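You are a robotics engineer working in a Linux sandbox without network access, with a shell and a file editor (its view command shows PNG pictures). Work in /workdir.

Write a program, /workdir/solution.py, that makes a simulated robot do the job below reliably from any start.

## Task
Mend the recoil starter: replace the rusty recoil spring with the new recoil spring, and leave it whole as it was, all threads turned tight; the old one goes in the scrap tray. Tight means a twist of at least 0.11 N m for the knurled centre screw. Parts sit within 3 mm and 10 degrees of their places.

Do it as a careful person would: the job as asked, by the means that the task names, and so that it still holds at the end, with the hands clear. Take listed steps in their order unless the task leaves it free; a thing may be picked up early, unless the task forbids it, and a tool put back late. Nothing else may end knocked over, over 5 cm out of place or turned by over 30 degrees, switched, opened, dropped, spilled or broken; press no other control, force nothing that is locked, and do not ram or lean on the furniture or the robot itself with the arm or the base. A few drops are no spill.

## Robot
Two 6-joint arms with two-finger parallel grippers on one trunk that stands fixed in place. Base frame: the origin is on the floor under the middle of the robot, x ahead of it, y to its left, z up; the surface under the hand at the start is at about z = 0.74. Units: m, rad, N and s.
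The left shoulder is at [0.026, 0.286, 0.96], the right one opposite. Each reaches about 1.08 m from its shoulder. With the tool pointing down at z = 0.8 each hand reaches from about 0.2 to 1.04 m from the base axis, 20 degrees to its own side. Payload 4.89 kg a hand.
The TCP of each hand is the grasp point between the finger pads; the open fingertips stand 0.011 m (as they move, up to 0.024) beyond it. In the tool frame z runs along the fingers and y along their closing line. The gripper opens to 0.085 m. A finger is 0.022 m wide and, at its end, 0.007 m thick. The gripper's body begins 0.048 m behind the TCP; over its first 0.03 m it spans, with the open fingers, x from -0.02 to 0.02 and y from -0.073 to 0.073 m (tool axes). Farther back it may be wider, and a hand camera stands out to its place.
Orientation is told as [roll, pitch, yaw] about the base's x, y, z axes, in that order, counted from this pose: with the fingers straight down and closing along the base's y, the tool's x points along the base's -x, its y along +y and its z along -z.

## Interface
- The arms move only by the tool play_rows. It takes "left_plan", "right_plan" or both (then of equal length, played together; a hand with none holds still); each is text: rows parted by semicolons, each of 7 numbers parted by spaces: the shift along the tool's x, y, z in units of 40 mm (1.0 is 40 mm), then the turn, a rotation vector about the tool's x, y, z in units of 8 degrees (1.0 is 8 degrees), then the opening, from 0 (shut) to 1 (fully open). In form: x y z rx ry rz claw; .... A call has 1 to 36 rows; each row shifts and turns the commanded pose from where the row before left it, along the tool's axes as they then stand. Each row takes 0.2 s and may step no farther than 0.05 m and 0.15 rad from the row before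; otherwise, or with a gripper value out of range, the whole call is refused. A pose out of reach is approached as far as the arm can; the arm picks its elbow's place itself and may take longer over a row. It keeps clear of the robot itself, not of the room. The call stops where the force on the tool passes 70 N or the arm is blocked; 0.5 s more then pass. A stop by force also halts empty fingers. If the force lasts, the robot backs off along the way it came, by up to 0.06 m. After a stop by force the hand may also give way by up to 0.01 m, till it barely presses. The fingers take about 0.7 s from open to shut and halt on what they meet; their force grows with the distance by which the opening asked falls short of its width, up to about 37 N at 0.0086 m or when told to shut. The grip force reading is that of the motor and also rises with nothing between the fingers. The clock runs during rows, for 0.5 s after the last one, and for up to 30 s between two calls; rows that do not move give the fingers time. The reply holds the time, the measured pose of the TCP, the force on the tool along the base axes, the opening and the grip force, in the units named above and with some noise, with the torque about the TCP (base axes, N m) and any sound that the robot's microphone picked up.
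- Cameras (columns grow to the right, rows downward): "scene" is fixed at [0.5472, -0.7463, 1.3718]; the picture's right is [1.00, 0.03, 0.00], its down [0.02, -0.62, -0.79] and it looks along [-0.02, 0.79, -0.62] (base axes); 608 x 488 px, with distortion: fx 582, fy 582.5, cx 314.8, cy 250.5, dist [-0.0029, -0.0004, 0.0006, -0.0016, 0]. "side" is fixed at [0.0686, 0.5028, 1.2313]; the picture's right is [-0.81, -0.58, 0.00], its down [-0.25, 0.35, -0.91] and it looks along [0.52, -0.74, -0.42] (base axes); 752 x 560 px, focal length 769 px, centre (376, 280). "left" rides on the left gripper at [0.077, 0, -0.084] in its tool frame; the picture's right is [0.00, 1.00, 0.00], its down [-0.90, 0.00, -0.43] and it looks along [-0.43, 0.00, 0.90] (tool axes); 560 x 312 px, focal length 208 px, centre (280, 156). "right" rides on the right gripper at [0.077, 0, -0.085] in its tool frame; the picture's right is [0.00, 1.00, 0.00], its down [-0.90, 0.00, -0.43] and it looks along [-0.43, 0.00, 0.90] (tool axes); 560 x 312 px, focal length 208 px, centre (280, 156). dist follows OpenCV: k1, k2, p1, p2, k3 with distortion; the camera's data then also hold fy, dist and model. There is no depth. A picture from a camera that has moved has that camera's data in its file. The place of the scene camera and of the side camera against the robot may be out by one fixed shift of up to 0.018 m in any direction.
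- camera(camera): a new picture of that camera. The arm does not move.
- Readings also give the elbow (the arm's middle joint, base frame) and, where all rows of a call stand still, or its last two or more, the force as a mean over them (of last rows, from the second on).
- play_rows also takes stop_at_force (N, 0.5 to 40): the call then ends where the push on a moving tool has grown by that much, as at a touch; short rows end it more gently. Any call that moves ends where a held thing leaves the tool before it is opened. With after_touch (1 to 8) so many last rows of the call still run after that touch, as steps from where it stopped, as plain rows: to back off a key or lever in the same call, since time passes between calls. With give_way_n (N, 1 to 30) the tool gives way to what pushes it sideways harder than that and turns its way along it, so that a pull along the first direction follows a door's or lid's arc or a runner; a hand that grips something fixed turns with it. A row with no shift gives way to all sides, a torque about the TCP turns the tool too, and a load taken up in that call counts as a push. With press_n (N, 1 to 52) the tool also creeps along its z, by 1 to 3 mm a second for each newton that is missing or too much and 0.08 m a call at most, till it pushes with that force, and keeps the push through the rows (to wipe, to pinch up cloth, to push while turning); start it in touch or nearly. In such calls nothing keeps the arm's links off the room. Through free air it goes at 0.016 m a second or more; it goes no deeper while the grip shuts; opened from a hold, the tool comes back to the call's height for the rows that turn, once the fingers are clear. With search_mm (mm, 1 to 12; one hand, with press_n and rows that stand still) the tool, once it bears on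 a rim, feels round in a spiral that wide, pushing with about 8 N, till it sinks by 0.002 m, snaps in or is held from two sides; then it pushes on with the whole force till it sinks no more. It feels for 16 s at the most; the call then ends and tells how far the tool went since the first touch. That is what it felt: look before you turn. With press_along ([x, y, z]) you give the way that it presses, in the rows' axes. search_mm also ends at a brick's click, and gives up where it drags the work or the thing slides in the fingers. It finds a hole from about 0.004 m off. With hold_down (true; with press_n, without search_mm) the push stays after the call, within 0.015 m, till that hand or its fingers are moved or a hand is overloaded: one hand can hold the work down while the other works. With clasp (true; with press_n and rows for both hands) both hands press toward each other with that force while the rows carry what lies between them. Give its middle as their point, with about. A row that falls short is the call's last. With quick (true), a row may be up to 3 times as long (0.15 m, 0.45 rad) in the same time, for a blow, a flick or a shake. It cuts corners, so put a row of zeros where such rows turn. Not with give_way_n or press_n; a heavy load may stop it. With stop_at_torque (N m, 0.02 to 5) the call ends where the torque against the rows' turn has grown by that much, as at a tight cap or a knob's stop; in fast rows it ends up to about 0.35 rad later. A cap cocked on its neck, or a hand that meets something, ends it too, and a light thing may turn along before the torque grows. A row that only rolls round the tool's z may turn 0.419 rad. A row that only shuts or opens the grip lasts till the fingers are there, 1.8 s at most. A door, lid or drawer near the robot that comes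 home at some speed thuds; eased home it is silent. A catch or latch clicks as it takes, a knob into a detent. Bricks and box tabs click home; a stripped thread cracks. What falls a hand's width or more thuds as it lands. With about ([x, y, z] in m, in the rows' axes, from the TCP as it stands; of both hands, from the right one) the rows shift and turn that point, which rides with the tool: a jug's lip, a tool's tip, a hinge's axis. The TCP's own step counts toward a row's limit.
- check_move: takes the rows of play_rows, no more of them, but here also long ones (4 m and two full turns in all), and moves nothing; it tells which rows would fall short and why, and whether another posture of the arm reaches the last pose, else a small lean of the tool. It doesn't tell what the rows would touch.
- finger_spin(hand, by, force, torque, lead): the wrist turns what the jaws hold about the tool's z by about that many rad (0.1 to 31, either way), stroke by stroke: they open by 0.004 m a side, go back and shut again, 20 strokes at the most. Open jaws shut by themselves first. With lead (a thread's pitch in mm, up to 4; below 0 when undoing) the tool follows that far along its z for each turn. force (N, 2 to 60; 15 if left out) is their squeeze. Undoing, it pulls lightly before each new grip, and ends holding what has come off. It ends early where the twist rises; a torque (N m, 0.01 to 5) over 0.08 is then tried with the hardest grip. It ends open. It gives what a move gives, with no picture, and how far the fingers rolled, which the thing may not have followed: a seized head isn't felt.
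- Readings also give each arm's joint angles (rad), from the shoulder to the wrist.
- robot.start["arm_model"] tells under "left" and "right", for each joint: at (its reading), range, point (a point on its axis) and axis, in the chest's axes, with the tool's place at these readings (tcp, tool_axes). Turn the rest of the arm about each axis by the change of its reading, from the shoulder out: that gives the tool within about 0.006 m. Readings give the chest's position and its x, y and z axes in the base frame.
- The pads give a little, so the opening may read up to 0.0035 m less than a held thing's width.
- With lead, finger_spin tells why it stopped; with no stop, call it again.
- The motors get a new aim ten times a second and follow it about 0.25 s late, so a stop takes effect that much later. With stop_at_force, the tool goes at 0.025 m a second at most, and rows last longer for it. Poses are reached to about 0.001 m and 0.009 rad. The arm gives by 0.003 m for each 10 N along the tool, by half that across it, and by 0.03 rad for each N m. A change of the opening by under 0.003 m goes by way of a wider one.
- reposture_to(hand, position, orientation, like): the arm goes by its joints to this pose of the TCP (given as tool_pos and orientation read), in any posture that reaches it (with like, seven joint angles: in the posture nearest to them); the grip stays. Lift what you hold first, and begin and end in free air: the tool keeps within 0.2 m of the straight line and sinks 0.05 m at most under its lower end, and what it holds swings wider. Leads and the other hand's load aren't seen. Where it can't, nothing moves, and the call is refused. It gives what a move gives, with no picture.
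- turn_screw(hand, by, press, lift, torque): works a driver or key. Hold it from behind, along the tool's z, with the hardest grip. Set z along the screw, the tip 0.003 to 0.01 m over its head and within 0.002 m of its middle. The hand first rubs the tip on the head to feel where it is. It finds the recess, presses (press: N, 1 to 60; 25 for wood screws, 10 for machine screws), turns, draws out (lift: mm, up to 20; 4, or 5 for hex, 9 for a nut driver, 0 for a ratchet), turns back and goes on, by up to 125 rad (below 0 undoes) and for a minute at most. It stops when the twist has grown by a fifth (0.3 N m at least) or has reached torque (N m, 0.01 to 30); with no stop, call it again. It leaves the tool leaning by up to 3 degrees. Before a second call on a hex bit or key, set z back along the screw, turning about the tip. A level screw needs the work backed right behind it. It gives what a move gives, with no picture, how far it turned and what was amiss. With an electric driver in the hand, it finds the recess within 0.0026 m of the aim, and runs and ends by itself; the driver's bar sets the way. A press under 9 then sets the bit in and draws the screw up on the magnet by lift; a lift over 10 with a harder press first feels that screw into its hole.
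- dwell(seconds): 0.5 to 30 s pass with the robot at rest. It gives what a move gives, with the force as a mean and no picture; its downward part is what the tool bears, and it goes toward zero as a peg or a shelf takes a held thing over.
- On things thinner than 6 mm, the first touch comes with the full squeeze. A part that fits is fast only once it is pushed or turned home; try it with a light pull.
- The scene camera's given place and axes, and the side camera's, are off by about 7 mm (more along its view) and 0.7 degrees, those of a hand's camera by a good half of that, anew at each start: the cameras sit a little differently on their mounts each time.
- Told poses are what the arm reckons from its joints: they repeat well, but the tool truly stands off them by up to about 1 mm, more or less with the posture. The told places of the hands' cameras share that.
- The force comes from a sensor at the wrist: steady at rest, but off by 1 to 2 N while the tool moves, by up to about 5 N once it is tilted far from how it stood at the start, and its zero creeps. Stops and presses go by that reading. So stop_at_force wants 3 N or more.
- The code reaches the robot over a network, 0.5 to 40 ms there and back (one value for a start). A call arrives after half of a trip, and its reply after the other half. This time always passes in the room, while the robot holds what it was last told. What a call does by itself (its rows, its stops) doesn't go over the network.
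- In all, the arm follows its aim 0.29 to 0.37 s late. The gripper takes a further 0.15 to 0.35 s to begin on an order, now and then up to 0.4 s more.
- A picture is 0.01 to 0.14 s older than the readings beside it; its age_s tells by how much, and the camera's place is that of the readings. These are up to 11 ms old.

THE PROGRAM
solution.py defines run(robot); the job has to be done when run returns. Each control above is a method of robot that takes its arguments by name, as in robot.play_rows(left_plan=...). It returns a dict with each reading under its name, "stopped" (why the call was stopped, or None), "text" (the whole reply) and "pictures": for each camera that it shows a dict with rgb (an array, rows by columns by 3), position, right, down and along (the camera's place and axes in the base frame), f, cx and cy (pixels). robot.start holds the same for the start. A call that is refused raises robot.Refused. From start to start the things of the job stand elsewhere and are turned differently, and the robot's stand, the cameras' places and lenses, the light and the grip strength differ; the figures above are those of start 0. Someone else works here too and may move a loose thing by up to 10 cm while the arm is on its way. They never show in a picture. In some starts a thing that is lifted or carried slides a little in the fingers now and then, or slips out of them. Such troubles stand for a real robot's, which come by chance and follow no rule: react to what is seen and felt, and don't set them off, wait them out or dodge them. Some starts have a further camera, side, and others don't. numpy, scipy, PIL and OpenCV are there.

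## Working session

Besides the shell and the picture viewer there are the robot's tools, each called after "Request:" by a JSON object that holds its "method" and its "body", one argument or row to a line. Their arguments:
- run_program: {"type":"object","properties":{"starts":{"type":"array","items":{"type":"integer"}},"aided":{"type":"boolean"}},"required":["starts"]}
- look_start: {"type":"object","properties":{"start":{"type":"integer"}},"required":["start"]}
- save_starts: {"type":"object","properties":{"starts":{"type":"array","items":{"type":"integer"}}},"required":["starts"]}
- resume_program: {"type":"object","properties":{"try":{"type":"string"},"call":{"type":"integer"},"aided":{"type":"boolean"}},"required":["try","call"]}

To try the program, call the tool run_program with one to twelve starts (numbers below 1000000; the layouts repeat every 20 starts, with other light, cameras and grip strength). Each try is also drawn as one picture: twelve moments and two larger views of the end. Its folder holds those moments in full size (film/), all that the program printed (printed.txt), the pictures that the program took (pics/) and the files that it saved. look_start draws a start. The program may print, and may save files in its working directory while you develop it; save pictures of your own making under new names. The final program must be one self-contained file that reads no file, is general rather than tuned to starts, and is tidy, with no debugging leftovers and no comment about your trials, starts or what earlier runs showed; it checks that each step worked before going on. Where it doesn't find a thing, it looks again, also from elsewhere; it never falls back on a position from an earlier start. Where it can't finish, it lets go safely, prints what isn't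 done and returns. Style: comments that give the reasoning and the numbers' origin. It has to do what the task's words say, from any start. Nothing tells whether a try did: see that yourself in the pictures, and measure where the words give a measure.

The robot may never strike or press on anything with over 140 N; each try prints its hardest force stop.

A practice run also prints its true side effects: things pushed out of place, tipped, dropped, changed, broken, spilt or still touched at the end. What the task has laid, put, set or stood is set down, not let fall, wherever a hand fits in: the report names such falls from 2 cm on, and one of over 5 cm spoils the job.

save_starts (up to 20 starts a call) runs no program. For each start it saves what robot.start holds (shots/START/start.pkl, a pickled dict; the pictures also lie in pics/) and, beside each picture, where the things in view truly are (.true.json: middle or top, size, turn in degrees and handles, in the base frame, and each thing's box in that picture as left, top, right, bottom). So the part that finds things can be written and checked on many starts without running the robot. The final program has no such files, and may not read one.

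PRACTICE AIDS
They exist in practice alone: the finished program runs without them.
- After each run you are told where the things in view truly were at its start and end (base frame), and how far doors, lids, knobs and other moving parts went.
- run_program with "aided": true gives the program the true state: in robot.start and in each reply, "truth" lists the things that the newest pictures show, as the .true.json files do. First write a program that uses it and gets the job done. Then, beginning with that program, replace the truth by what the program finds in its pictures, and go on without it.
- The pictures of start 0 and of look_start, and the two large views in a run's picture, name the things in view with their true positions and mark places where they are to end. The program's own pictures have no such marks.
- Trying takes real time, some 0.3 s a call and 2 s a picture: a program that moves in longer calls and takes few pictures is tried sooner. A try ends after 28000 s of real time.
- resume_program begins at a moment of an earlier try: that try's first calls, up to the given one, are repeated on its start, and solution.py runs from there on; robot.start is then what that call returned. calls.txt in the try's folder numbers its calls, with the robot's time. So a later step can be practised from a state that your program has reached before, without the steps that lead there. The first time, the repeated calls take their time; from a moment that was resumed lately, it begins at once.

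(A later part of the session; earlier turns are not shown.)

```bash
cd /workdir; ls; wc -l main.py; sed -n 1,420p main.py
```

```text
__pycache__
aided1.py
aided2.py
an.py
dev
geo.py
lib0.py
m.png
m2.png
main.py
mk.sh
mont.py
pics
pk.py
runs
shots
solution.py
start0
stat1.py
summ.py
v0.py
1192 main.py
"""Mend a recoil starter: swap its rusty recoil spring for the new one.

Everything in the starter is stacked on one upright post: spring, rope reel (with the
pawls and the friction coil riding on it), cam plate, knurled screw. One arm takes the
stack apart and builds it again, guided by its own hand camera and by touch.

Units are m, rad and N. The sizes and heights of the parts were measured on the starter
itself, by fitting their outlines in pictures from several sides. A part's place is the
middle of its underside (for the screw: of its head).
"""
import math
from collections import namedtuple

import cv2
import numpy as np
from scipy.optimize import minimize

BENCH_Z = 0.74
PLATE_Z = 0.7475        # the starter's green base plate
PLATE_HALF = 0.082
POST_TOP = 0.821
SOCKET_TOP = 0.762      # the socket of the wooden screw stand
TRAY_FLOOR = 0.7435
THREAD = 0.006          # how far the screw rises before it comes off
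PITCH_MM = 1.0
RISE_PER_RAD = PITCH_MM / 1000 / (2 * math.pi)
SHANK = 0.012

LOW_Z = 0.88            # fingertips pass 12 mm over the loosened screw
HIGH_Z = 1.12           # the hand passes over the leaflet, whose top is at 1.005
REACH = 0.88            # from the arm's first axis, tool down; the arm is straight at 0.92
TOUCH = 5               # well over the force sensor's 1 to 2 N of error in motion
TIGHT = 0.2             # N m: the 0.11 asked for, plus the thread's drag and the sensor's noise

SQUARE = math.radians(15)           # a fallen part's tilt is told to within this from its outline
LEAN_IN_CLUTTER = math.radians(35)  # the gripper's body still clears the starter's housing
LEAN_IN_LANE = math.radians(65)     # the gripper's body still clears the bench, with the camera on top
LEAN_BACK = math.radians(30)        # the other way round it is the camera that has to clear the bench

DOWN = np.diag([-1.0, 1.0, -1.0])   # the tool's axes at orientation [0, 0, 0]
UP = np.array([0.0, 0.0, 1.0])

# The hand camera's nominal seat in the tool frame; calibrate() finds the true one.
CAMERA_PLACE = np.array([0.077, 0.0, -0.0845])
CAMERA_AXES = np.array([[0, 1, 0], [-0.9022, 0, -0.4314], [-0.4314, 0, 0.9022]])


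class Setback(Exception):
    """A step went wrong in a way that a fresh attempt can mend."""


class GiveUp(Exception):
    """The job cannot be finished."""


# ---------------------------------------------------------------- geometry

def turn(vector):
    return cv2.Rodrigues(np.array(vector, float))[0]


def turn_vector(matrix):
    return cv2.Rodrigues(matrix)[0].ravel()


def about_z(angle):
    return turn(angle * UP)


def aslant(heading, angle):
    """The axes of an upright thing that has been tipped by angle toward heading."""
    return about_z(heading) @ turn([0, angle, 0])


def point(xy, z):
    return np.array([xy[0], xy[1], z], float)


def apart(a, b):
    """Distance seen from above."""
    return math.hypot(a[0] - b[0], a[1] - b[1])


def wrap(angle, period=2 * math.pi):
    return (angle + period / 2) % period - period / 2


def axes_of(pose):
    """A pose is x, y, z, the tilts about the base's x and y, and the yaw."""
    return turn([pose[3], pose[4], 0]) @ about_z(pose[5])


def slant_of(axes):
    """Toward where, and how far, a thing with these axes is tipped."""
    x, y, z = axes[:, 2]
    return math.atan2(y, x), math.atan2(math.hypot(x, y), z)


def pose_of(place, axes):
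    heading, angle = slant_of(axes)
    tilt = angle * about_z(heading)[:, 1]
    rest = turn(tilt).T @ axes
    return np.array([*place, *tilt[:2], math.atan2(rest[1, 0], rest[0, 0])])


def tip_reach(width):
    """How far the fingertips stand beyond the TCP: they swing on links 57 mm long."""
    sine = width / 0.1143 - 0.094
    return 0.011 + 0.05715 * (math.sqrt(1 - sine ** 2) - 0.759)


# ---------------------------------------------------------------- what things look like

# Each picture is scaled so that the bench has this colour, which takes out exposure and cast.
WOOD = np.array([170.0, 135.0, 103.0])

# Tests on r = log(red / green), y = log(green / blue) and v = log(green / the bench's green).
# The limits lie midway between the values measured on each thing and on its surroundings.
COLOURS = {
    "wood": lambda r, y, v: (abs(r - 0.23) < 0.07) & (abs(y - 0.28) < 0.11) & (abs(v) < 0.6),
    "pine": lambda r, y, v: (abs(r - 0.16) < 0.045) & (abs(y - 0.33) < 0.07) & (v > -0.1),
    "green": lambda r, y, v: (r < -0.04) & (y > 0.04),
    "red": lambda r, y, v: (r > 0.33) & (y < 0.17),
    "rust": lambda r, y, v: (r > 0.33) & (abs(y - 0.31) < 0.16),
    "blue": lambda r, y, v: r + y < -0.15,
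    "yellow": lambda r, y, v: (y - 0.6 * r > 0.33) & (r > 0),
    "cream": lambda r, y, v: (abs(r) < 0.12) & (y < 0.25) & (v > 0.2),
    "grey": lambda r, y, v: (abs(r) < 0.11) & (abs(y) < 0.11) & (v < 0.3),
    "metal": lambda r, y, v: (abs(r) < 0.13) & (abs(y) < 0.14),
}


def tones(rgb):
    red, green, blue = np.moveaxis(np.log(np.maximum(rgb, 1)), -1, 0)
    return red - green, green - blue, green - math.log(WOOD[1])


# Points of an outline in the thing's own frame, with their outward directions. The colour
# weights give more inside than outside. Where a wall of the same colour faces the camera,
# the edge that shows is the wall's foot, lower by depth.
Outline = namedtuple("Outline", "points outward weights depth")

# A part's body is a stack of these, which is how it is known when it does not lie level.
Cylinder = namedtuple("Cylinder", "colour radius bottom top")


def edge(points, outward, weights, depth):
    return Outline(points, outward, np.tile(weights, (len(points), 1)), np.full(len(points), depth))


def circle(radius, z, weights, depth=0.0, count=48, centre=(0, 0)):
    angles = np.linspace(0, 2 * math.pi, count, endpoint=False)
    outward = np.c_[np.cos(angles), np.sin(angles), np.zeros(count)]
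    return edge(point(centre, z) + radius * outward, outward, weights, depth)


def rectangle(half_x, half_y, z, weights, depth=0.0, straight=0.9):
    along, one = np.linspace(-straight, straight, 20), np.ones(20)
    points = np.c_[half_x * np.r_[one, -one, along, along], half_y * np.r_[along, along, one, -one], np.full(80, z)]
    return edge(points, np.repeat([[1, 0, 0], [-1, 0, 0], [0, 1, 0], [0, -1, 0]], 20, 0), weights, depth)


class Thing:
    """rings: (colour, inner radius, outer radius, share) as seen from above at the height face.
    At least that share of the ring has the colour; a share below zero asks for other colours.
    period: the turn after which the outline repeats, or 0 for a round one."""

    def __init__(self, name, face, rings, edges, period=0.0, support=0.6):
        self.name, self.face, self.rings, self.period, self.support = name, face, rings, period, support
        self.outline = Outline(*map(np.concatenate, zip(*edges)))


class Part(Thing):
    """A part of the stack. seat: its height in the starter. width: its size where it is gripped.
    grip: the height of the TCP over it then, with the fingertips 2 mm or more clear of what is below.
    body: its cylinders, from the bottom up."""

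    def __init__(self, name, seat, width, grip, body, **looks):
        super().__init__(name, **looks)
        self.seat, self.width, self.grip = seat, width, grip
        self.opening = width + 0.014
        self.body = [Cylinder(*cylinder) for cylinder in body]
        self.widest = max(self.body, key=lambda cylinder: cylinder.radius)
        self.handle = min(self.body, key=lambda cylinder: abs(2 * cylinder.radius - width))
        self.radius, self.middle = self.widest.radius, (self.widest.bottom + self.widest.top) / 2
        self.rims = np.array([[circle(radius, z, (0, 0, 0), count=24).points for z in heights]
                              for _, radius, *heights in body]).reshape(len(body), -1, 3)

    def rims_at(self, pose):
        """Points round both ends of each cylinder."""
        return pose[:3] + self.rims @ axes_of(pose).T

    def hang(self, pose):
        """How far its lowest point is under its place."""
        return pose[2] - self.rims_at(pose)[..., 2].min()


STARTER = Thing(
    "starter", 0.035, period=math.pi / 2,
    rings=[("cream", 0.034, 0.046, 0.4), ("red", 0.052, 0.072, 0.15), ("green", 0.072, 0.085, 0.4)],
    edges=[rectangle(PLATE_HALF, PLATE_HALF, PLATE_Z - BENCH_Z, (-1, 1, 0), 0.005),
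           circle(0.062, 0.042, (1, -1, 0), 0.034),                     # the housing's rim
           circle(0.0523, 0.041, (0, 1, 0)),                            # the reel
           circle(0.027, 0.071, (-2, 0, 1), 0.002, count=32)])          # the cam plate
STAND = Thing(
    "screw stand", 0.0085, period=math.pi / 2,
    rings=[("pine", 0.013, 0.026, 0.5), ("pine", 0.045, 0.055, -0.6)],
    edges=[rectangle(0.03, 0.03, 0.0085, (0, 1, 0)), circle(0.0034, SOCKET_TOP - BENCH_Z, (-1, 0, 0), count=12)]
    + [circle(0.0033, 0.01, (-1, 0, 0), count=10, centre=(x, y)) for x in (-0.023, 0.023) for y in (-0.023, 0.023)])
TRAY = Thing(
    "scrap tray", 0.02, period=math.pi,
    rings=[("grey", 0.03, 0.055, 0.7), ("grey", 0.105, 0.115, -0.55)],
    edges=[rectangle(0.075, 0.06, 0.028, (-1, 0, 1), 0.022, straight=0.75)])
NEW_SPRING = Part(
    "new spring", seat=0.754, width=0.052, grip=0.0255, face=0.013,
    body=[("metal", 0.026, 0, 0.013), ("blue", 0.023, 0.013, 0.013), ("metal", 0.01, 0.013, 0.013)],
    rings=[("blue", 0.012, 0.021, 0.5), ("blue", 0.03, 0.04, -0.8)],
    edges=[circle(0.0234, 0.0133, (-1, 0, 0.3)), circle(0.0094, 0.0133, (1, 0, -0.3), count=24)])
OLD_SPRING = Part(
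    "rusty spring", seat=0.754, width=0.052, grip=0.0255, face=0.011, support=0.25,
    body=[("rust", 0.026, 0, 0.013)],
    rings=[("rust", 0.012, 0.025, 0.5), ("rust", 0.033, 0.04, -0.7)],
    edges=[circle(0.0262, 0.0125, (0.6, 0.6, -1.8), 0.012), circle(0.019, 0.0125, (-1, 0, 0), count=24)])
REEL = Part(
    "rope reel", seat=0.767, width=0.056, grip=0.039, face=0.014,
    body=[("cream", 0.052, 0, 0.014), ("cream", 0.028, 0.014, 0.026)],
    rings=[("cream", 0.036, 0.049, 0.6), ("yellow", 0.0, 0.035, 0.06), ("cream", 0.058, 0.068, -0.6)],
    edges=[circle(0.0523, 0.014, (0, 0.5, 0.5), count=72)])
CAM_PLATE = Part(
    "cam plate", seat=0.809, width=0.026, grip=0.029, face=0.003,
    body=[("metal", 0.027, 0, 0.0026), ("metal", 0.013, 0.0026, 0.012)],
    rings=[("grey", 0.013, 0.024, 0.7), ("grey", 0.032, 0.04, -0.6)],
    edges=[circle(0.0268, 0.0026, (-1.6, 0, 1), 0.0016)])
SCREW = Part(
    "centre screw", seat=0.822, width=0.024, grip=0.0255, face=0.01, support=0.45,
    body=[("metal", 0.003, -SHANK, 0), ("yellow", 0.012, 0, 0.014)],
    rings=[("yellow", 0.0, 0.01, 0.6), ("yellow", 0.02, 0.027, -0.75)],
    edges=[circle(0.0114, 0.0137, (0.5, 0.3, -1.3), 0.0134)])


# ---------------------------------------------------------------- seeing

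class View:
    """A picture from the hand camera. The camera is placed from the tool's own reading,
    so that what is seen and where the hand goes share one frame. mount is the turn and
    the shift of the camera off its nominal seat."""

    def __init__(self, picture, tcp, axes, width, mount):
        rgb = cv2.GaussianBlur(picture["rgb"].astype(np.float32), (0, 0), 0.6) + 4
        r, y = (np.log(rgb[..., i] / rgb[..., i + 1]) for i in (0, 1))
        bench = rgb[(abs(r - 0.28) < 0.16) & (abs(y - 0.3) < 0.18)]
        self.rgb = (rgb * (WOOD / np.median(bench, axis=0) if len(bench) else 1)).astype(np.float32)
        self.origin, self.frame = tcp + axes @ CAMERA_PLACE, CAMERA_AXES @ axes.T
        self.focal, self.middle = picture["f"], np.array([picture["cx"], picture["cy"]]) - 0.5
        self.mount = mount
        self.clear = self.past_fingers(tcp, axes, width)
        shades = tones(self.rgb)
        self.has = {colour: cv2.morphologyEx(np.uint8(test(*shades)), cv2.MORPH_CLOSE, np.ones((5, 5))) > 0
                    for colour, test in COLOURS.items()}    # with the holes that glare leaves filled in

    def pixels(self, points, mount=None):
        mount = self.mount if mount is None else mount
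        ahead = ((points - self.origin) @ self.frame.T - mount[3:]) @ turn(mount[:3])
        return ahead[..., :2] / np.maximum(ahead[..., 2:], 1e-3) * self.focal + self.middle

    def past_fingers(self, tcp, axes, width):
        """The mask of the pixels that the gripper leaves free."""
        clear = np.zeros(self.rgb.shape[:2], np.uint8)
        clear[3:-25, 3:-3] = 1
        tip = tip_reach(width)
        finger = np.array([[0.013, -0.001, tip + 0.002], [0.013, 0.01, tip + 0.002], [0.015, 0.014, tip - 0.035],
                           [0.019, 0.04, tip - 0.045], [0.021, 0.065, -0.06], [0.02, -0.003, -0.06],
                           [-0.013, -0.002, tip - 0.04], [-0.013, -0.001, tip]]) + [0, width / 2, 0]
        for side in (-1, 1):
            corners = self.pixels(tcp + (finger * [1, side, 1]) @ axes.T)
            cv2.fillPoly(clear, [np.round(corners).astype(np.int32)], 0)
        return clear

    def hide(self, part, pose):
        """Leave out what a held part covers."""
        hull = cv2.convexHull(np.round(self.pixels(part.rims_at(pose).reshape(-1, 3))).astype(np.int32))
        cv2.fillConvexPoly(self.clear, hull, 0)
        cv2.polylines(self.clear, [hull], True, 0, 12)      # and 3 mm round it

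    @staticmethod
    def sample(image, at):
        at = at.astype(np.float32)
        return cv2.remap(image, at[..., 0], at[..., 1], cv2.INTER_LINEAR)

    def edges(self, at, normals, weights, reach):
        """Look across an outline for the steepest fall of its colour, to a part of a pixel."""
        steps = np.arange(-reach - 1, reach + 1.01, 0.25)
        profile = (self.sample(self.rgb, at[:, None] + normals[:, None] * steps[:, None]) * weights[:, None]).sum(-1)
        fall, steps = profile[:, :-6] - profile[:, 6:], steps[3:-3]
        best, most = fall.argmax(1), fall.max(1)
        share = np.clip(fall - 0.7 * most[:, None], 0, None) * (abs(steps - steps[best, None]) < 1.6)
        found = at + normals * ((share * steps).sum(1) / np.maximum(share.sum(1), 1e-9))[:, None]
        seen = self.sample(self.clear, found[None])[0] > 0
        return found, seen, seen & (most > 6) & (best > 0) & (best < len(steps) - 1)

    def snap(self, at, normals, weights, reach):
        """Shift a whole outline to where it matches the picture best."""
        shifts = np.mgrid[-reach:reach + 1:2, -reach:reach + 1:2].reshape(2, -1).T
        tried = at + shifts[:, None]
        fall = self.sample(self.rgb, tried - 2 * normals) - self.sample(self.rgb, tried + 2 * normals)
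        match = np.tanh((fall * weights).sum(-1) / 40) * self.sample(self.clear, tried)
        return tried[match.sum(1).argmax()]


class Plan:
    """A view redrawn as seen from straight above, true to scale at the height z."""

    def __init__(self, view, centre, half, z, cell=0.002):
        steps = np.arange(-half, half + cell / 2, cell)
        self.cell = cell
        self.xy = np.stack(np.meshgrid(centre[0] + steps, centre[1] + steps, indexing="ij"), -1)
        at = view.pixels(np.dstack([self.xy, np.full(self.xy.shape[:2], z)]))
        self.seen = view.sample(view.clear, at) > 0
        self.tones = tones(view.sample(view.rgb, at))

    def has(self, colour):
        return COLOURS[colour](*self.tones) & self.seen

    def distance(self, xy):
        return np.linalg.norm(self.xy - np.asarray(xy)[:2], axis=-1)

    def matches(self, rings, count=3):
        """The places that show this pattern of coloured rings, the best first."""
        score = np.ones(self.seen.shape)
        for colour, inner, outer, share in rings:
            steps = np.arange(-round(outer / self.cell), round(outer / self.cell) + 1) * self.cell
            radius = np.hypot(steps, steps[:, None])
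            ring = ((radius >= inner) & (radius <= outer)).astype(np.float32)
            wanted = self.has(colour) if share > 0 else self.seen & ~self.has(colour)
            hit, seen = (cv2.filter2D(mask.astype(np.float32), -1, ring / ring.sum(), borderType=cv2.BORDER_CONSTANT)
                         for mask in (wanted, self.seen))
            found = hit / np.maximum(seen, 0.55)
            score *= found * (found >= abs(share))
        for _ in range(count):
            if not score.any():
                return
            xy = self.xy.reshape(-1, 2)[score.argmax()]
            yield xy
            score[self.distance(xy) < 0.025] = 0


def outline_in(view, outline, pose):
    """The outline's points, outward and along directions, in the base frame."""
    axes = axes_of(pose)
    points, outward = pose[:3] + outline.points @ axes.T, outline.outward @ axes.T
    facing = np.clip(((view.origin - points) * outward).sum(1) / 0.002, 0, 1)
    return points - np.outer(facing * outline.depth, axes[:, 2]), outward, np.cross(axes[:, 2], outward)


def fit(views, thing, guess, spread, reaches=(5, 3, 2), snap=0, calibrate=False):
    """Move a thing's pose until its outline lies on the edges in the views.

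    spread tells how far each number of the guess may be out; 0 holds it. With calibrate the
    camera's mount is fitted too (it is off by some 5 mm and 0.01 rad) and stored in the views.
    Gives the pose and its support: the share of the outline in sight that is within a pixel of an edge.
    """
    outline, mount = thing.outline, views[0].mount
    guess, state = np.r_[guess, np.zeros(6)], np.r_[guess, mount]
    spread = np.r_[spread, np.repeat([0.01, 0.005], 3) * calibrate]
    free = spread > 0

    def misses(state):
        return np.concatenate([
            ((view.pixels(outline_in(view, outline, state)[0], state[6:]) - found) * normals).sum(1)[good]
            for view, (normals, found, _, good) in zip(views, marks)])

    for index, reach in enumerate(reaches):
        marks = []
        for view in views:
            points, outward, along = outline_in(view, outline, state)
            at, out, on = (view.pixels(points + 1e-4 * way, state[6:]) for way in (0, outward, along))
            normals = (on - at)[:, ::-1] * [1, -1]
            normals *= (np.sign(((out - at) * normals).sum(1)) / (np.linalg.norm(normals, axis=1) + 1e-12))[:, None]
            if snap and index == 0:
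                at = view.snap(at, normals, outline.weights, snap)
            marks.append((normals, *view.edges(at, normals, outline.weights, reach)))
        # A Gauss-Newton step, in units of the spread; far-off edges lose their say (Cauchy weights).
        left = misses(state)
        slope = np.array([misses(state + step / 100) - left for step in np.diag(spread)[free]]).T * 100
        pull = (guess - state)[free] / spread[free]
        change = np.zeros(len(pull))
        for scale in [10 * reach] + 7 * [max(0.4, reach / 5)]:
            weighted = slope.T / (scale ** 2 + (left + slope @ change) ** 2)
            change = np.linalg.solve(weighted @ slope + np.eye(len(pull)), pull - weighted @ left)
        state[free] += change * spread[free]
    mount[:] = state[6:]
    in_sight = max(sum(seen.sum() for _, _, seen, _ in marks), 0.4 * len(outline.points) * len(views))
    return state[:6], (abs(misses(state)) < 1).sum() / in_sight


def detect(view, thing, near, within, z=BENCH_Z):
    """The pose of a thing that rests level at the height z, at most so far from near; or None."""
    plan = Plan(view, near, within + thing.rings[-1][2] + 0.006, z + thing.face)
    yaws = np.arange(0, thing.period, math.pi / 12) if thing.period else [0.0]
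    # The rings place a thing with corners only to about 20 mm, so its fit starts from all round.
    asides = [(0, 0), (0.015, 0), (-0.015, 0), (0, 0.015), (0, -0.015)] if thing.period else [(0, 0)]
    spread = [0.01, 0.01, 0, 0, 0, 0.2 * bool(thing.period)]
    # From high up a part is 20 pixels across and glare eats its edges; the close look settles it.
    needed = thing.support / 2 if isinstance(thing, Part) and view.origin[2] > HIGH_Z else thing.support
    for xy in plan.matches(thing.rings):
        pose, support = max((fit([view], thing, [*(xy + aside), z, 0, 0, yaw], spread, snap=8)
                             for aside in asides for yaw in yaws), key=lambda result: result[1])
        if support >= needed and apart(pose, near) <= within:
            return pose
    return None


def likeness(views, part, pose):
    """How well a part drawn at pose matches the views, from 0 to 1: the share of the drawing that has
    its colours, times the share of a 4 pixel margin round it that does not have its main colour."""
    rims, axis = part.rims_at(pose), axes_of(pose)[:, 2]
    counts, area = np.zeros(4), 1.0
    for view in views:
        at = view.pixels(rims)
        corner, end = np.clip([at.min((0, 1)) - 6, at.max((0, 1)) + 7], 0, view.clear.shape[::-1]).astype(int)
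```

```bash
cd /workdir; sed -n 420,800p main.py
```

```text
        corner, end = np.clip([at.min((0, 1)) - 6, at.max((0, 1)) + 7], 0, view.clear.shape[::-1]).astype(int)
        window = np.s_[corner[1]:end[1], corner[0]:end[0]]
        clear = view.clear[window] > 0
        if not clear.any():
            continue
        hulls = [cv2.convexHull((16 * (points - corner)).astype(np.int32)) for points in at]
        area += max(map(cv2.contourArea, hulls)) / 16 ** 2
        drawn = np.zeros(clear.shape, np.uint8)
        from_above = (view.origin - pose[:3]) @ axis > part.body[-1].bottom
        for index in range(len(hulls))[::1 if from_above else -1]:      # the nearest last
            cv2.fillConvexPoly(drawn, hulls[index], index + 1, shift=4)
        right = np.choose(drawn, [False] + [view.has[cylinder.colour][window] for cylinder in part.body])
        margin = (cv2.dilate(drawn, np.ones((9, 9))) > 0) & (drawn == 0)
        counts += [np.count_nonzero(mask & clear)
                   for mask in (right, drawn > 0, margin & ~view.has[part.widest.colour][window], margin)]
    # What the fingers hide is left out, as long as that is less than a third.
    return counts[0] / max(counts[1], area / 1.5) * counts[2] / max(counts[3], 1)


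def lumps(views, part, near, within, ruled_out):
    """The places in space where two or more views agree on a lump of about the part's size and colours."""
    colours = {cylinder.colour for cylinder in part.body if cylinder.radius > part.radius / 2}
    heights, scores = BENCH_Z + np.arange(0.006, 0.09, 0.01), []
    for z in heights:
        plans = [Plan(view, near, within, z) for view in views]
        seen = sum(plan.seen for plan in plans)
        agree = sum(np.any([plan.has(colour) for colour in colours], 0) for plan in plans)
        solid = ((agree == seen) & (seen > 1)).astype(np.float32)
        inner, outer = (cv2.GaussianBlur(solid, (0, 0), size * part.radius / plans[0].cell) for size in (0.6, 1.2))
        scores.append(inner - outer)
    scores = np.array(scores)
    for place in ruled_out:
        scores[:, plans[0].distance(place) < 0.04] = 0
    for _ in range(6):
        level, *cell = np.unravel_index(scores.argmax(), scores.shape)
        if scores.max() < 0.05:
            return
        place = point(plans[0].xy[tuple(cell)], heights[level])
        yield place
        scores[:, plans[0].distance(place) < 1.5 * part.radius] = 0


def fallen_pose(views, part, near, within, ruled_out=()):
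    """The pose of a part that may lie any way up, and its likeness."""

    def posed(middle, axes, change=np.zeros(5)):
        axes = axes @ turn([*change[3:], 0])
        pose = pose_of(middle + change[:3] - part.middle * axes[:, 2], axes)
        pose[2] = max(pose[2], BENCH_Z + part.hang(pose))
        return pose

    def cost(pose):
        # A cam plate on its hub has the outline of one that hovers upright, so height costs a little.
        return 3 * (pose[2] - part.hang(pose)) - likeness(views, part, pose)

    def refined(pose):
        axes = axes_of(pose)
        middle = pose[:3] + part.middle * axes[:, 2]
        steps = np.vstack([np.zeros(5), np.diag([0.004, 0.004, 0.004, 0.3, 0.3])])
        best = minimize(lambda change: cost(posed(middle, axes, change)), steps[0],
                        method="Nelder-Mead", options={"initial_simplex": steps, "maxfev": 120})
        return posed(middle, axes, best.x)

    eighths = np.arange(8) * math.pi / 4
    ways = [aslant(heading, tilt) for tilt in eighths[:5] for heading in eighths[:8 if 0 < tilt < 3 else 1]]
    poses = [posed(middle, axes) for middle in lumps(views, part, near, within, ruled_out) for axes in ways]
    if not poses:
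        return None, 0.0
    for keep in (16, 5, 2):
        poses = [refined(pose) for pose in sorted(poses, key=cost)[:keep]]
    pose = min(poses, key=cost)
    return pose, likeness(views, part, pose)


def pawl_yaw(view, reel):
    """The direction of the line through the two yellow pawls, whose tops are 0.038 over the reel's underside."""
    plan = Plan(view, reel, 0.034, reel[2] + 0.038, cell=0.0005)
    spots = plan.xy[plan.has("yellow")]
    if len(spots) < 400:    # a third of one pawl
        raise Setback("the pawls are not to be seen on the reel")
    (xx, xy), (_, yy) = np.cov(spots.T)
    return math.atan2(2 * xy, xx - yy) / 2


def roomy_yaw(view, part, pose):
    """The yaw of the hand at which both open fingers come down over bare bench."""
    plan = Plan(view, pose, 0.07, BENCH_Z)
    offset, bare = plan.xy - pose[:2], plan.has("wood")

    def room(yaw):
        across, along = np.moveaxis(abs(offset @ about_z(yaw)[:2, :2]), -1, 0)
        under = (across < 0.016) & (along > part.radius + 0.005) & (along < part.radius + 0.032) & plan.seen
        return bare[under].mean() - 0.05 * abs(yaw) if under.any() else 0

    return max(np.radians(np.arange(-90, 91, 15)), key=room)


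def fallen_grip(part, pose, axes, later_up):
    """Where the TCP goes to take a fallen part with the tool's axes so, and how wide the part is there.
    later_up is the direction that will point up when the part is put down."""
    rims = part.rims_at(pose)
    from_its_top = axes_of(pose)[:, 2] @ axes[:, 2] < -0.8
    held = rims[part.body.index(part.handle if from_its_top else part.widest)]
    across = (held if from_its_top else rims.reshape(-1, 3)) @ axes[:, 1]
    width = np.ptp(across)
    tip = held.mean(0) + 0.006 * axes[:, 2]     # the pads reach past its middle
    tip += axes[:, 1] * (across.min() + width / 2 - tip @ axes[:, 1])
    # The corners of the open fingertips stay 2.5 mm over what the part rests on, now and later.
    for up, bottom in ((later_up, (held @ later_up).min()), (UP, rims[..., 2].min())):
        corner = tip @ up - abs(up @ axes[:, :2]) @ [0.011, width / 2 + 0.014]
        tip += up * max(0, bottom + 0.0025 - corner)
    return tip - tip_reach(width) * axes[:, 2], width


# ---------------------------------------------------------------- moving

class Arm:
    def __init__(self, robot, hand):
        self.robot, self.hand, self.reading = robot, hand, robot.start
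        model = robot.start["arm_model"][hand]
        self.base = np.add(robot.start["chest position"], model["point"][0])[:2]
        self.wrist_sign = np.sign(np.dot(model["axis"][-1], model["tool_axes"][2]))
        self.side = np.sign(self.base[1])
        self.claw = 1.0
        self.mount = np.zeros(6)
        self.aim = self.tcp, self.axes      # the commanded pose, from which rows count

    def read(self, name):
        return np.array(self.reading[f"{self.hand}_{name}"])

    @property
    def tcp(self):
        return self.read("tool_pos")

    @property
    def axes(self):
        roll, pitch, yaw = self.read("orientation")
        return about_z(yaw) @ turn([0, pitch, 0]) @ turn([roll, 0, 0]) @ DOWN

    @property
    def width(self):
        return float(self.read("grip_width"))

    def bearing(self, xy):
        return math.atan2(xy[1] - self.base[1], xy[0] - self.base[0])

    def within(self, xy, reach):
        """xy, drawn in toward the arm's base if it lies farther out than reach."""
        return self.base + (np.asarray(xy)[:2] - self.base) * min(1, reach / apart(xy, self.base))

    def plan(self, rows):
        return {f"{self.hand}_plan": ";".join(" ".join(f"{v:.5f}" for v in [*row, self.claw]) for row in rows)}

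    def play(self, rows, **options):
        """Gives why the rows were stopped, or None."""
        for first in range(0, len(rows), 36):
            self.reading = self.robot.play_rows(**self.plan(rows[first:first + 36]), **options)
            if self.reading["stopped"]:
                self.aim = self.tcp, self.axes
                break
        return self.reading["stopped"]

    def rows_to(self, tcp, axes, step):
        start, facing = self.aim
        change = facing.T @ axes
        roll = math.atan2(change[1, 0] - change[0, 1], change[0, 0] + change[1, 1])
        swing = turn_vector(change @ about_z(-roll))
        # Roll the way round that does not cross the wrist's stop, which lies near half a turn.
        wrist = self.read("joint angles")[-1]
        roll = self.wrist_sign * (np.clip(wrap(wrist + self.wrist_sign * roll), -3, 3) - wrist)
        count = max(1, math.ceil(max(np.linalg.norm(tcp - start) / step, (abs(roll) + np.linalg.norm(swing)) / 0.14)))
        stages = [facing @ turn(swing * k / count) @ about_z(roll * k / count) for k in range(count + 1)]
        return [[*(a.T @ (tcp - start) / count / 0.04), *(turn_vector(a.T @ b) / math.radians(8))]
                for a, b in zip(stages, stages[1:])]

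    def move(self, tcp, axes=None, step=0.03, guard=None):
        """Go in a straight line and come to rest. guard ends the move at a touch of that force."""
        axes = self.aim[1] if axes is None else axes
        options = {"stop_at_force": guard} if guard else {}
        stopped = self.play(self.rows_to(tcp, axes, 0.005 if guard else step) + 2 * [6 * [0]], **options)
        if not stopped:
            # The joints hunt by half a millimetre about their aim, so a reading counts only by half.
            trust = 0.5 if np.linalg.norm(self.tcp - tcp) < 0.0015 else 1.0
            self.aim = tcp + trust * (self.tcp - tcp), axes @ turn(trust * turn_vector(axes.T @ self.axes))
        elif not guard:
            raise Setback(stopped)
        return stopped

    def move_to_height(self, z, **options):
        return self.move(point(self.aim[0], z), **options)

    def settle(self, tcp, axes):
        """A short move that has to end well within the 1 mm of play that the parts have."""
        for _ in range(3):
            if self.move(tcp, axes, guard=TOUCH):
                raise Setback("something is in the way")
            if apart(self.tcp, tcp) < 0.0004:
                break

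    def travel(self, tcp, axes):
        """Up first and down last, so that the crossing is at the greater height."""
        if tcp[2] > self.tcp[2] + 0.002:
            self.move_to_height(tcp[2])
        self.move(point(tcp, max(tcp[2], self.aim[0][2])), axes)
        if tcp[2] < self.tcp[2] - 0.002:
            self.move(tcp, axes)

    def reaches(self, tcp, axes):
        return "every row is in reach" in self.robot.check_move(**self.plan(self.rows_to(tcp, axes, 0.15)))["text"]

    def grip(self, width):
        self.claw = min(1.0, width / 0.085)
        self.play([6 * [0]])

    def feel_for_hole(self):
        self.play(4 * [6 * [0]], press_n=8, search_mm=3.5, press_along=(-UP @ self.axes).tolist())
        self.aim = self.tcp, self.axes

    def spin(self, angle, force, torque):
        """Turn the screw between the fingers, following its thread. Gives how far the fingers rolled."""
        self.reading = self.robot.finger_spin(hand=self.hand, by=angle, force=force, torque=torque,
                                              lead=math.copysign(PITCH_MM, angle))
        self.aim = self.tcp, self.axes
        self.claw = 0.0 if self.read("finger_force") > 5 else self.width / 0.085
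        return abs(self.reading.get("fingers rolled", 0.0))

    def look(self):
        picture = self.robot.camera(camera=self.hand)["pictures"][self.hand]
        return View(picture, self.tcp, self.axes, self.width, self.mount)


# ---------------------------------------------------------------- the job

# A part in the fingers: its place and its axes in the tool frame, and the opening that it fills.
Grip = namedtuple("Grip", "part place axes width")


class Job:
    def __init__(self, robot):
        self.arm, self.idle = Arm(robot, "left"), Arm(robot, "right")
        self.post = self.stand = self.tray = None
        self.seen = {}          # part -> where it was last seen or left
        self.spots = {}         # part -> its spot on the bench
        self.bench = None       # cells of the bench, and how much bare room lies round each
        self.held = None
        self.reel_yaw = None    # how the reel was turned in the starter
        self.raised = 0.0       # how far the screw stands off its seat, reckoned from the turns

    def steps(self):
        return [
            ("find the starter, the screw stand, the tray and the new spring", self.survey),
            ("undo the centre screw", self.unscrew),
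            ("put the screw in its stand", lambda: self.shift(SCREW, self.into_stand)),
            ("take the cam plate off", lambda: self.shift(CAM_PLATE, self.onto_bench)),
            ("take the reel off", lambda: self.shift(REEL, self.onto_bench)),
            ("put the rusty spring in the scrap tray", lambda: self.shift(OLD_SPRING, self.into_tray)),
            ("fit the new spring", lambda: self.shift(NEW_SPRING, self.onto_post)),
            ("put the reel back", lambda: self.shift(REEL, self.onto_post)),
            ("put the cam plate back", lambda: self.shift(CAM_PLATE, self.onto_post)),
            ("put the screw back and turn it tight", self.screw_home),
        ]

    # ------------------------------------------------------------ finding things

    def look_down(self, xy, yaw=0.0):
        self.arm.travel(point(self.arm.within(xy, REACH), LOW_Z), about_z(yaw) @ DOWN)
        return self.arm.look()

    def views_from_high(self, near):
        """Views of the bench, first about near and then from elsewhere, each with the spot it is aimed at."""
        arm = self.arm
        arm.grip(0.085)
        for ahead, aside in [(0, 0), (-0.2, 0), (0.2, 0), (0, -0.3), (0, 0.3), (-0.2, -0.3), (0.2, -0.3)]:
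            spot = np.add(near[:2], [ahead, aside * arm.side])
            # Keep 0.3 m off the idle hand and short of the wall behind the bench; the lens is wide enough.
            xy = arm.within([max(spot[0], 0.3), arm.side * max(arm.side * spot[1], -0.25)], 0.76)
            yaw = arm.bearing(spot) if apart(xy, spot) > 0.1 else 0
            arm.travel(point(xy, HIGH_Z), about_z(yaw) @ DOWN)
            yield arm.look(), spot

    def seek(self, thing, near):
        for view, spot in self.views_from_high(near):
            pose = detect(view, thing, spot, 0.4)
            if pose is not None:
                return pose
        raise Setback(f"the {thing.name} is nowhere to be seen")

    def rests(self, part, near):
        """Where a part may stand upright: about which spot, how far from it, and at what height."""
        rests = [(self.post, 0.006, part.seat + THREAD * (part is SCREW))]
        if part is OLD_SPRING:
            rests.append((self.tray, 0.05, TRAY_FLOOR))
        return rests + [(self.stand, 0.006, SOCKET_TOP) if part is SCREW else (near, 0.2, BENCH_Z)]

    def locate(self, part):
        """An upright part's pose and the view that shows it, with the hand over it."""
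        for _ in range(3):
            near = self.seen[part]
            view = self.look_down(near)
            # One picture has no depth, so each thing that the part may rest on is tried.
            poses = (detect(view, part, *rest) for rest in self.rests(part, near))
            pose = next((pose for pose in poses if pose is not None), None)
            if pose is None:
                break
            self.seen[part] = pose
            if apart(pose, near) < 0.02:
                return pose, view
        raise Setback(f"the {part.name} does not stand where it was")

    def beyond(self, xy):
        """How far xy lies past the post, toward the tall leaflet."""
        return (np.asarray(xy)[..., :2] - self.post) @ self.post / np.linalg.norm(self.post)

    def leads(self, part):
        """Where to look closely for a lost part: where it was, then whatever looks like it from high up."""
        near = self.seen[part]
        yield near
        views, ruled_out = [], []
        for view, _ in self.views_from_high(near):
            views.append(view)
            pose, alike = fallen_pose(views, part, near, 0.4, ruled_out)
            if alike > 0.35:
                yield pose
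                ruled_out.append(pose)

    def hunt(self, part):
        """The pose of a part that may lie any way up, seen from three sides, and one of the views."""
        self.arm.grip(0.085)
        for near in self.leads(part):
            for _ in range(3):
                xy = near[:2] - max(0, self.beyond(near) - 0.08) * self.post / np.linalg.norm(self.post)
                views = [self.look_down(xy, yaw) for yaw in (-math.pi / 2, 0, math.pi / 2)]
                pose, alike = fallen_pose(views, part, near, 0.15)
                # A part scores 0.65 or more, and the corner of a larger thing up to 0.5.
                if alike > 0.55 and apart(pose, near) < 0.03:
                    self.seen[part] = pose
                    return pose, views[1]
                if alike < 0.35 or apart(pose, near) < 0.03:
                    break
                near = pose
        raise Setback(f"the {part.name} is nowhere to be seen")

    def survey(self):
        for arm in (self.arm, self.idle):
            arm.move_to_height(max(HIGH_Z, arm.tcp[2]))
        self.park(self.idle)
        starter = self.seek(STARTER, (0.6, 0.1))
        if starter[1] * self.arm.side < -0.05:      # better reached by the other arm
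            self.arm, self.idle = self.idle, self.arm
            self.park(self.idle)
        self.post = starter[:2]
        stand = self.seek(STAND, self.post)
        self.calibrate(starter, stand)
        self.seen = {part: self.post for part in (SCREW, CAM_PLATE, REEL, OLD_SPRING)}
        self.bench = self.map_bench(self.post - [0.1, 0])
        self.tray = self.seek(TRAY, self.stand)
        self.seen[NEW_SPRING] = self.seek(NEW_SPRING, self.post - [0.1, 0])

    @staticmethod
    def park(arm):
        arm.travel(np.array([0.45, 0.55 * arm.side, HIGH_Z + 0.03]), DOWN)

    def calibrate(self, starter, stand):
        """Find the post and the camera's mount together. The starter is fixed, so whatever
        seems to move as the wrist turns over it, or as the hand steps aside, is the mount's error."""
        arm = self.arm
        views = [self.look_down(starter)]
        starter, _ = fit(views, STARTER, starter, [0.02, 0.02, 0, 0, 0, 0.1], snap=24)
        for yaw in (math.pi / 2, -math.pi / 2):
            arm.travel(point(starter, LOW_Z - 0.01), about_z(yaw) @ DOWN)
            views.append(arm.look())
        views.append(self.look_down((starter[:2] + 2 * stand[:2]) / 3))
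        starter, support = fit(views, STARTER, starter, [0.02, 0.02, 0, 0, 0, 0.1], (8, 5, 3, 2, 2), 24, calibrate=True)
        stand = detect(self.look_down(stand), STAND, stand, 0.03)
        if support < 0.6 or stand is None:
            arm.mount[:] = 0
            raise Setback("the close views do not bear out the view from high up")
        self.post, self.stand = starter[:2], stand[:2]

    def map_bench(self, near):
        """Cells of the bench, and how much bare room lies round each."""
```

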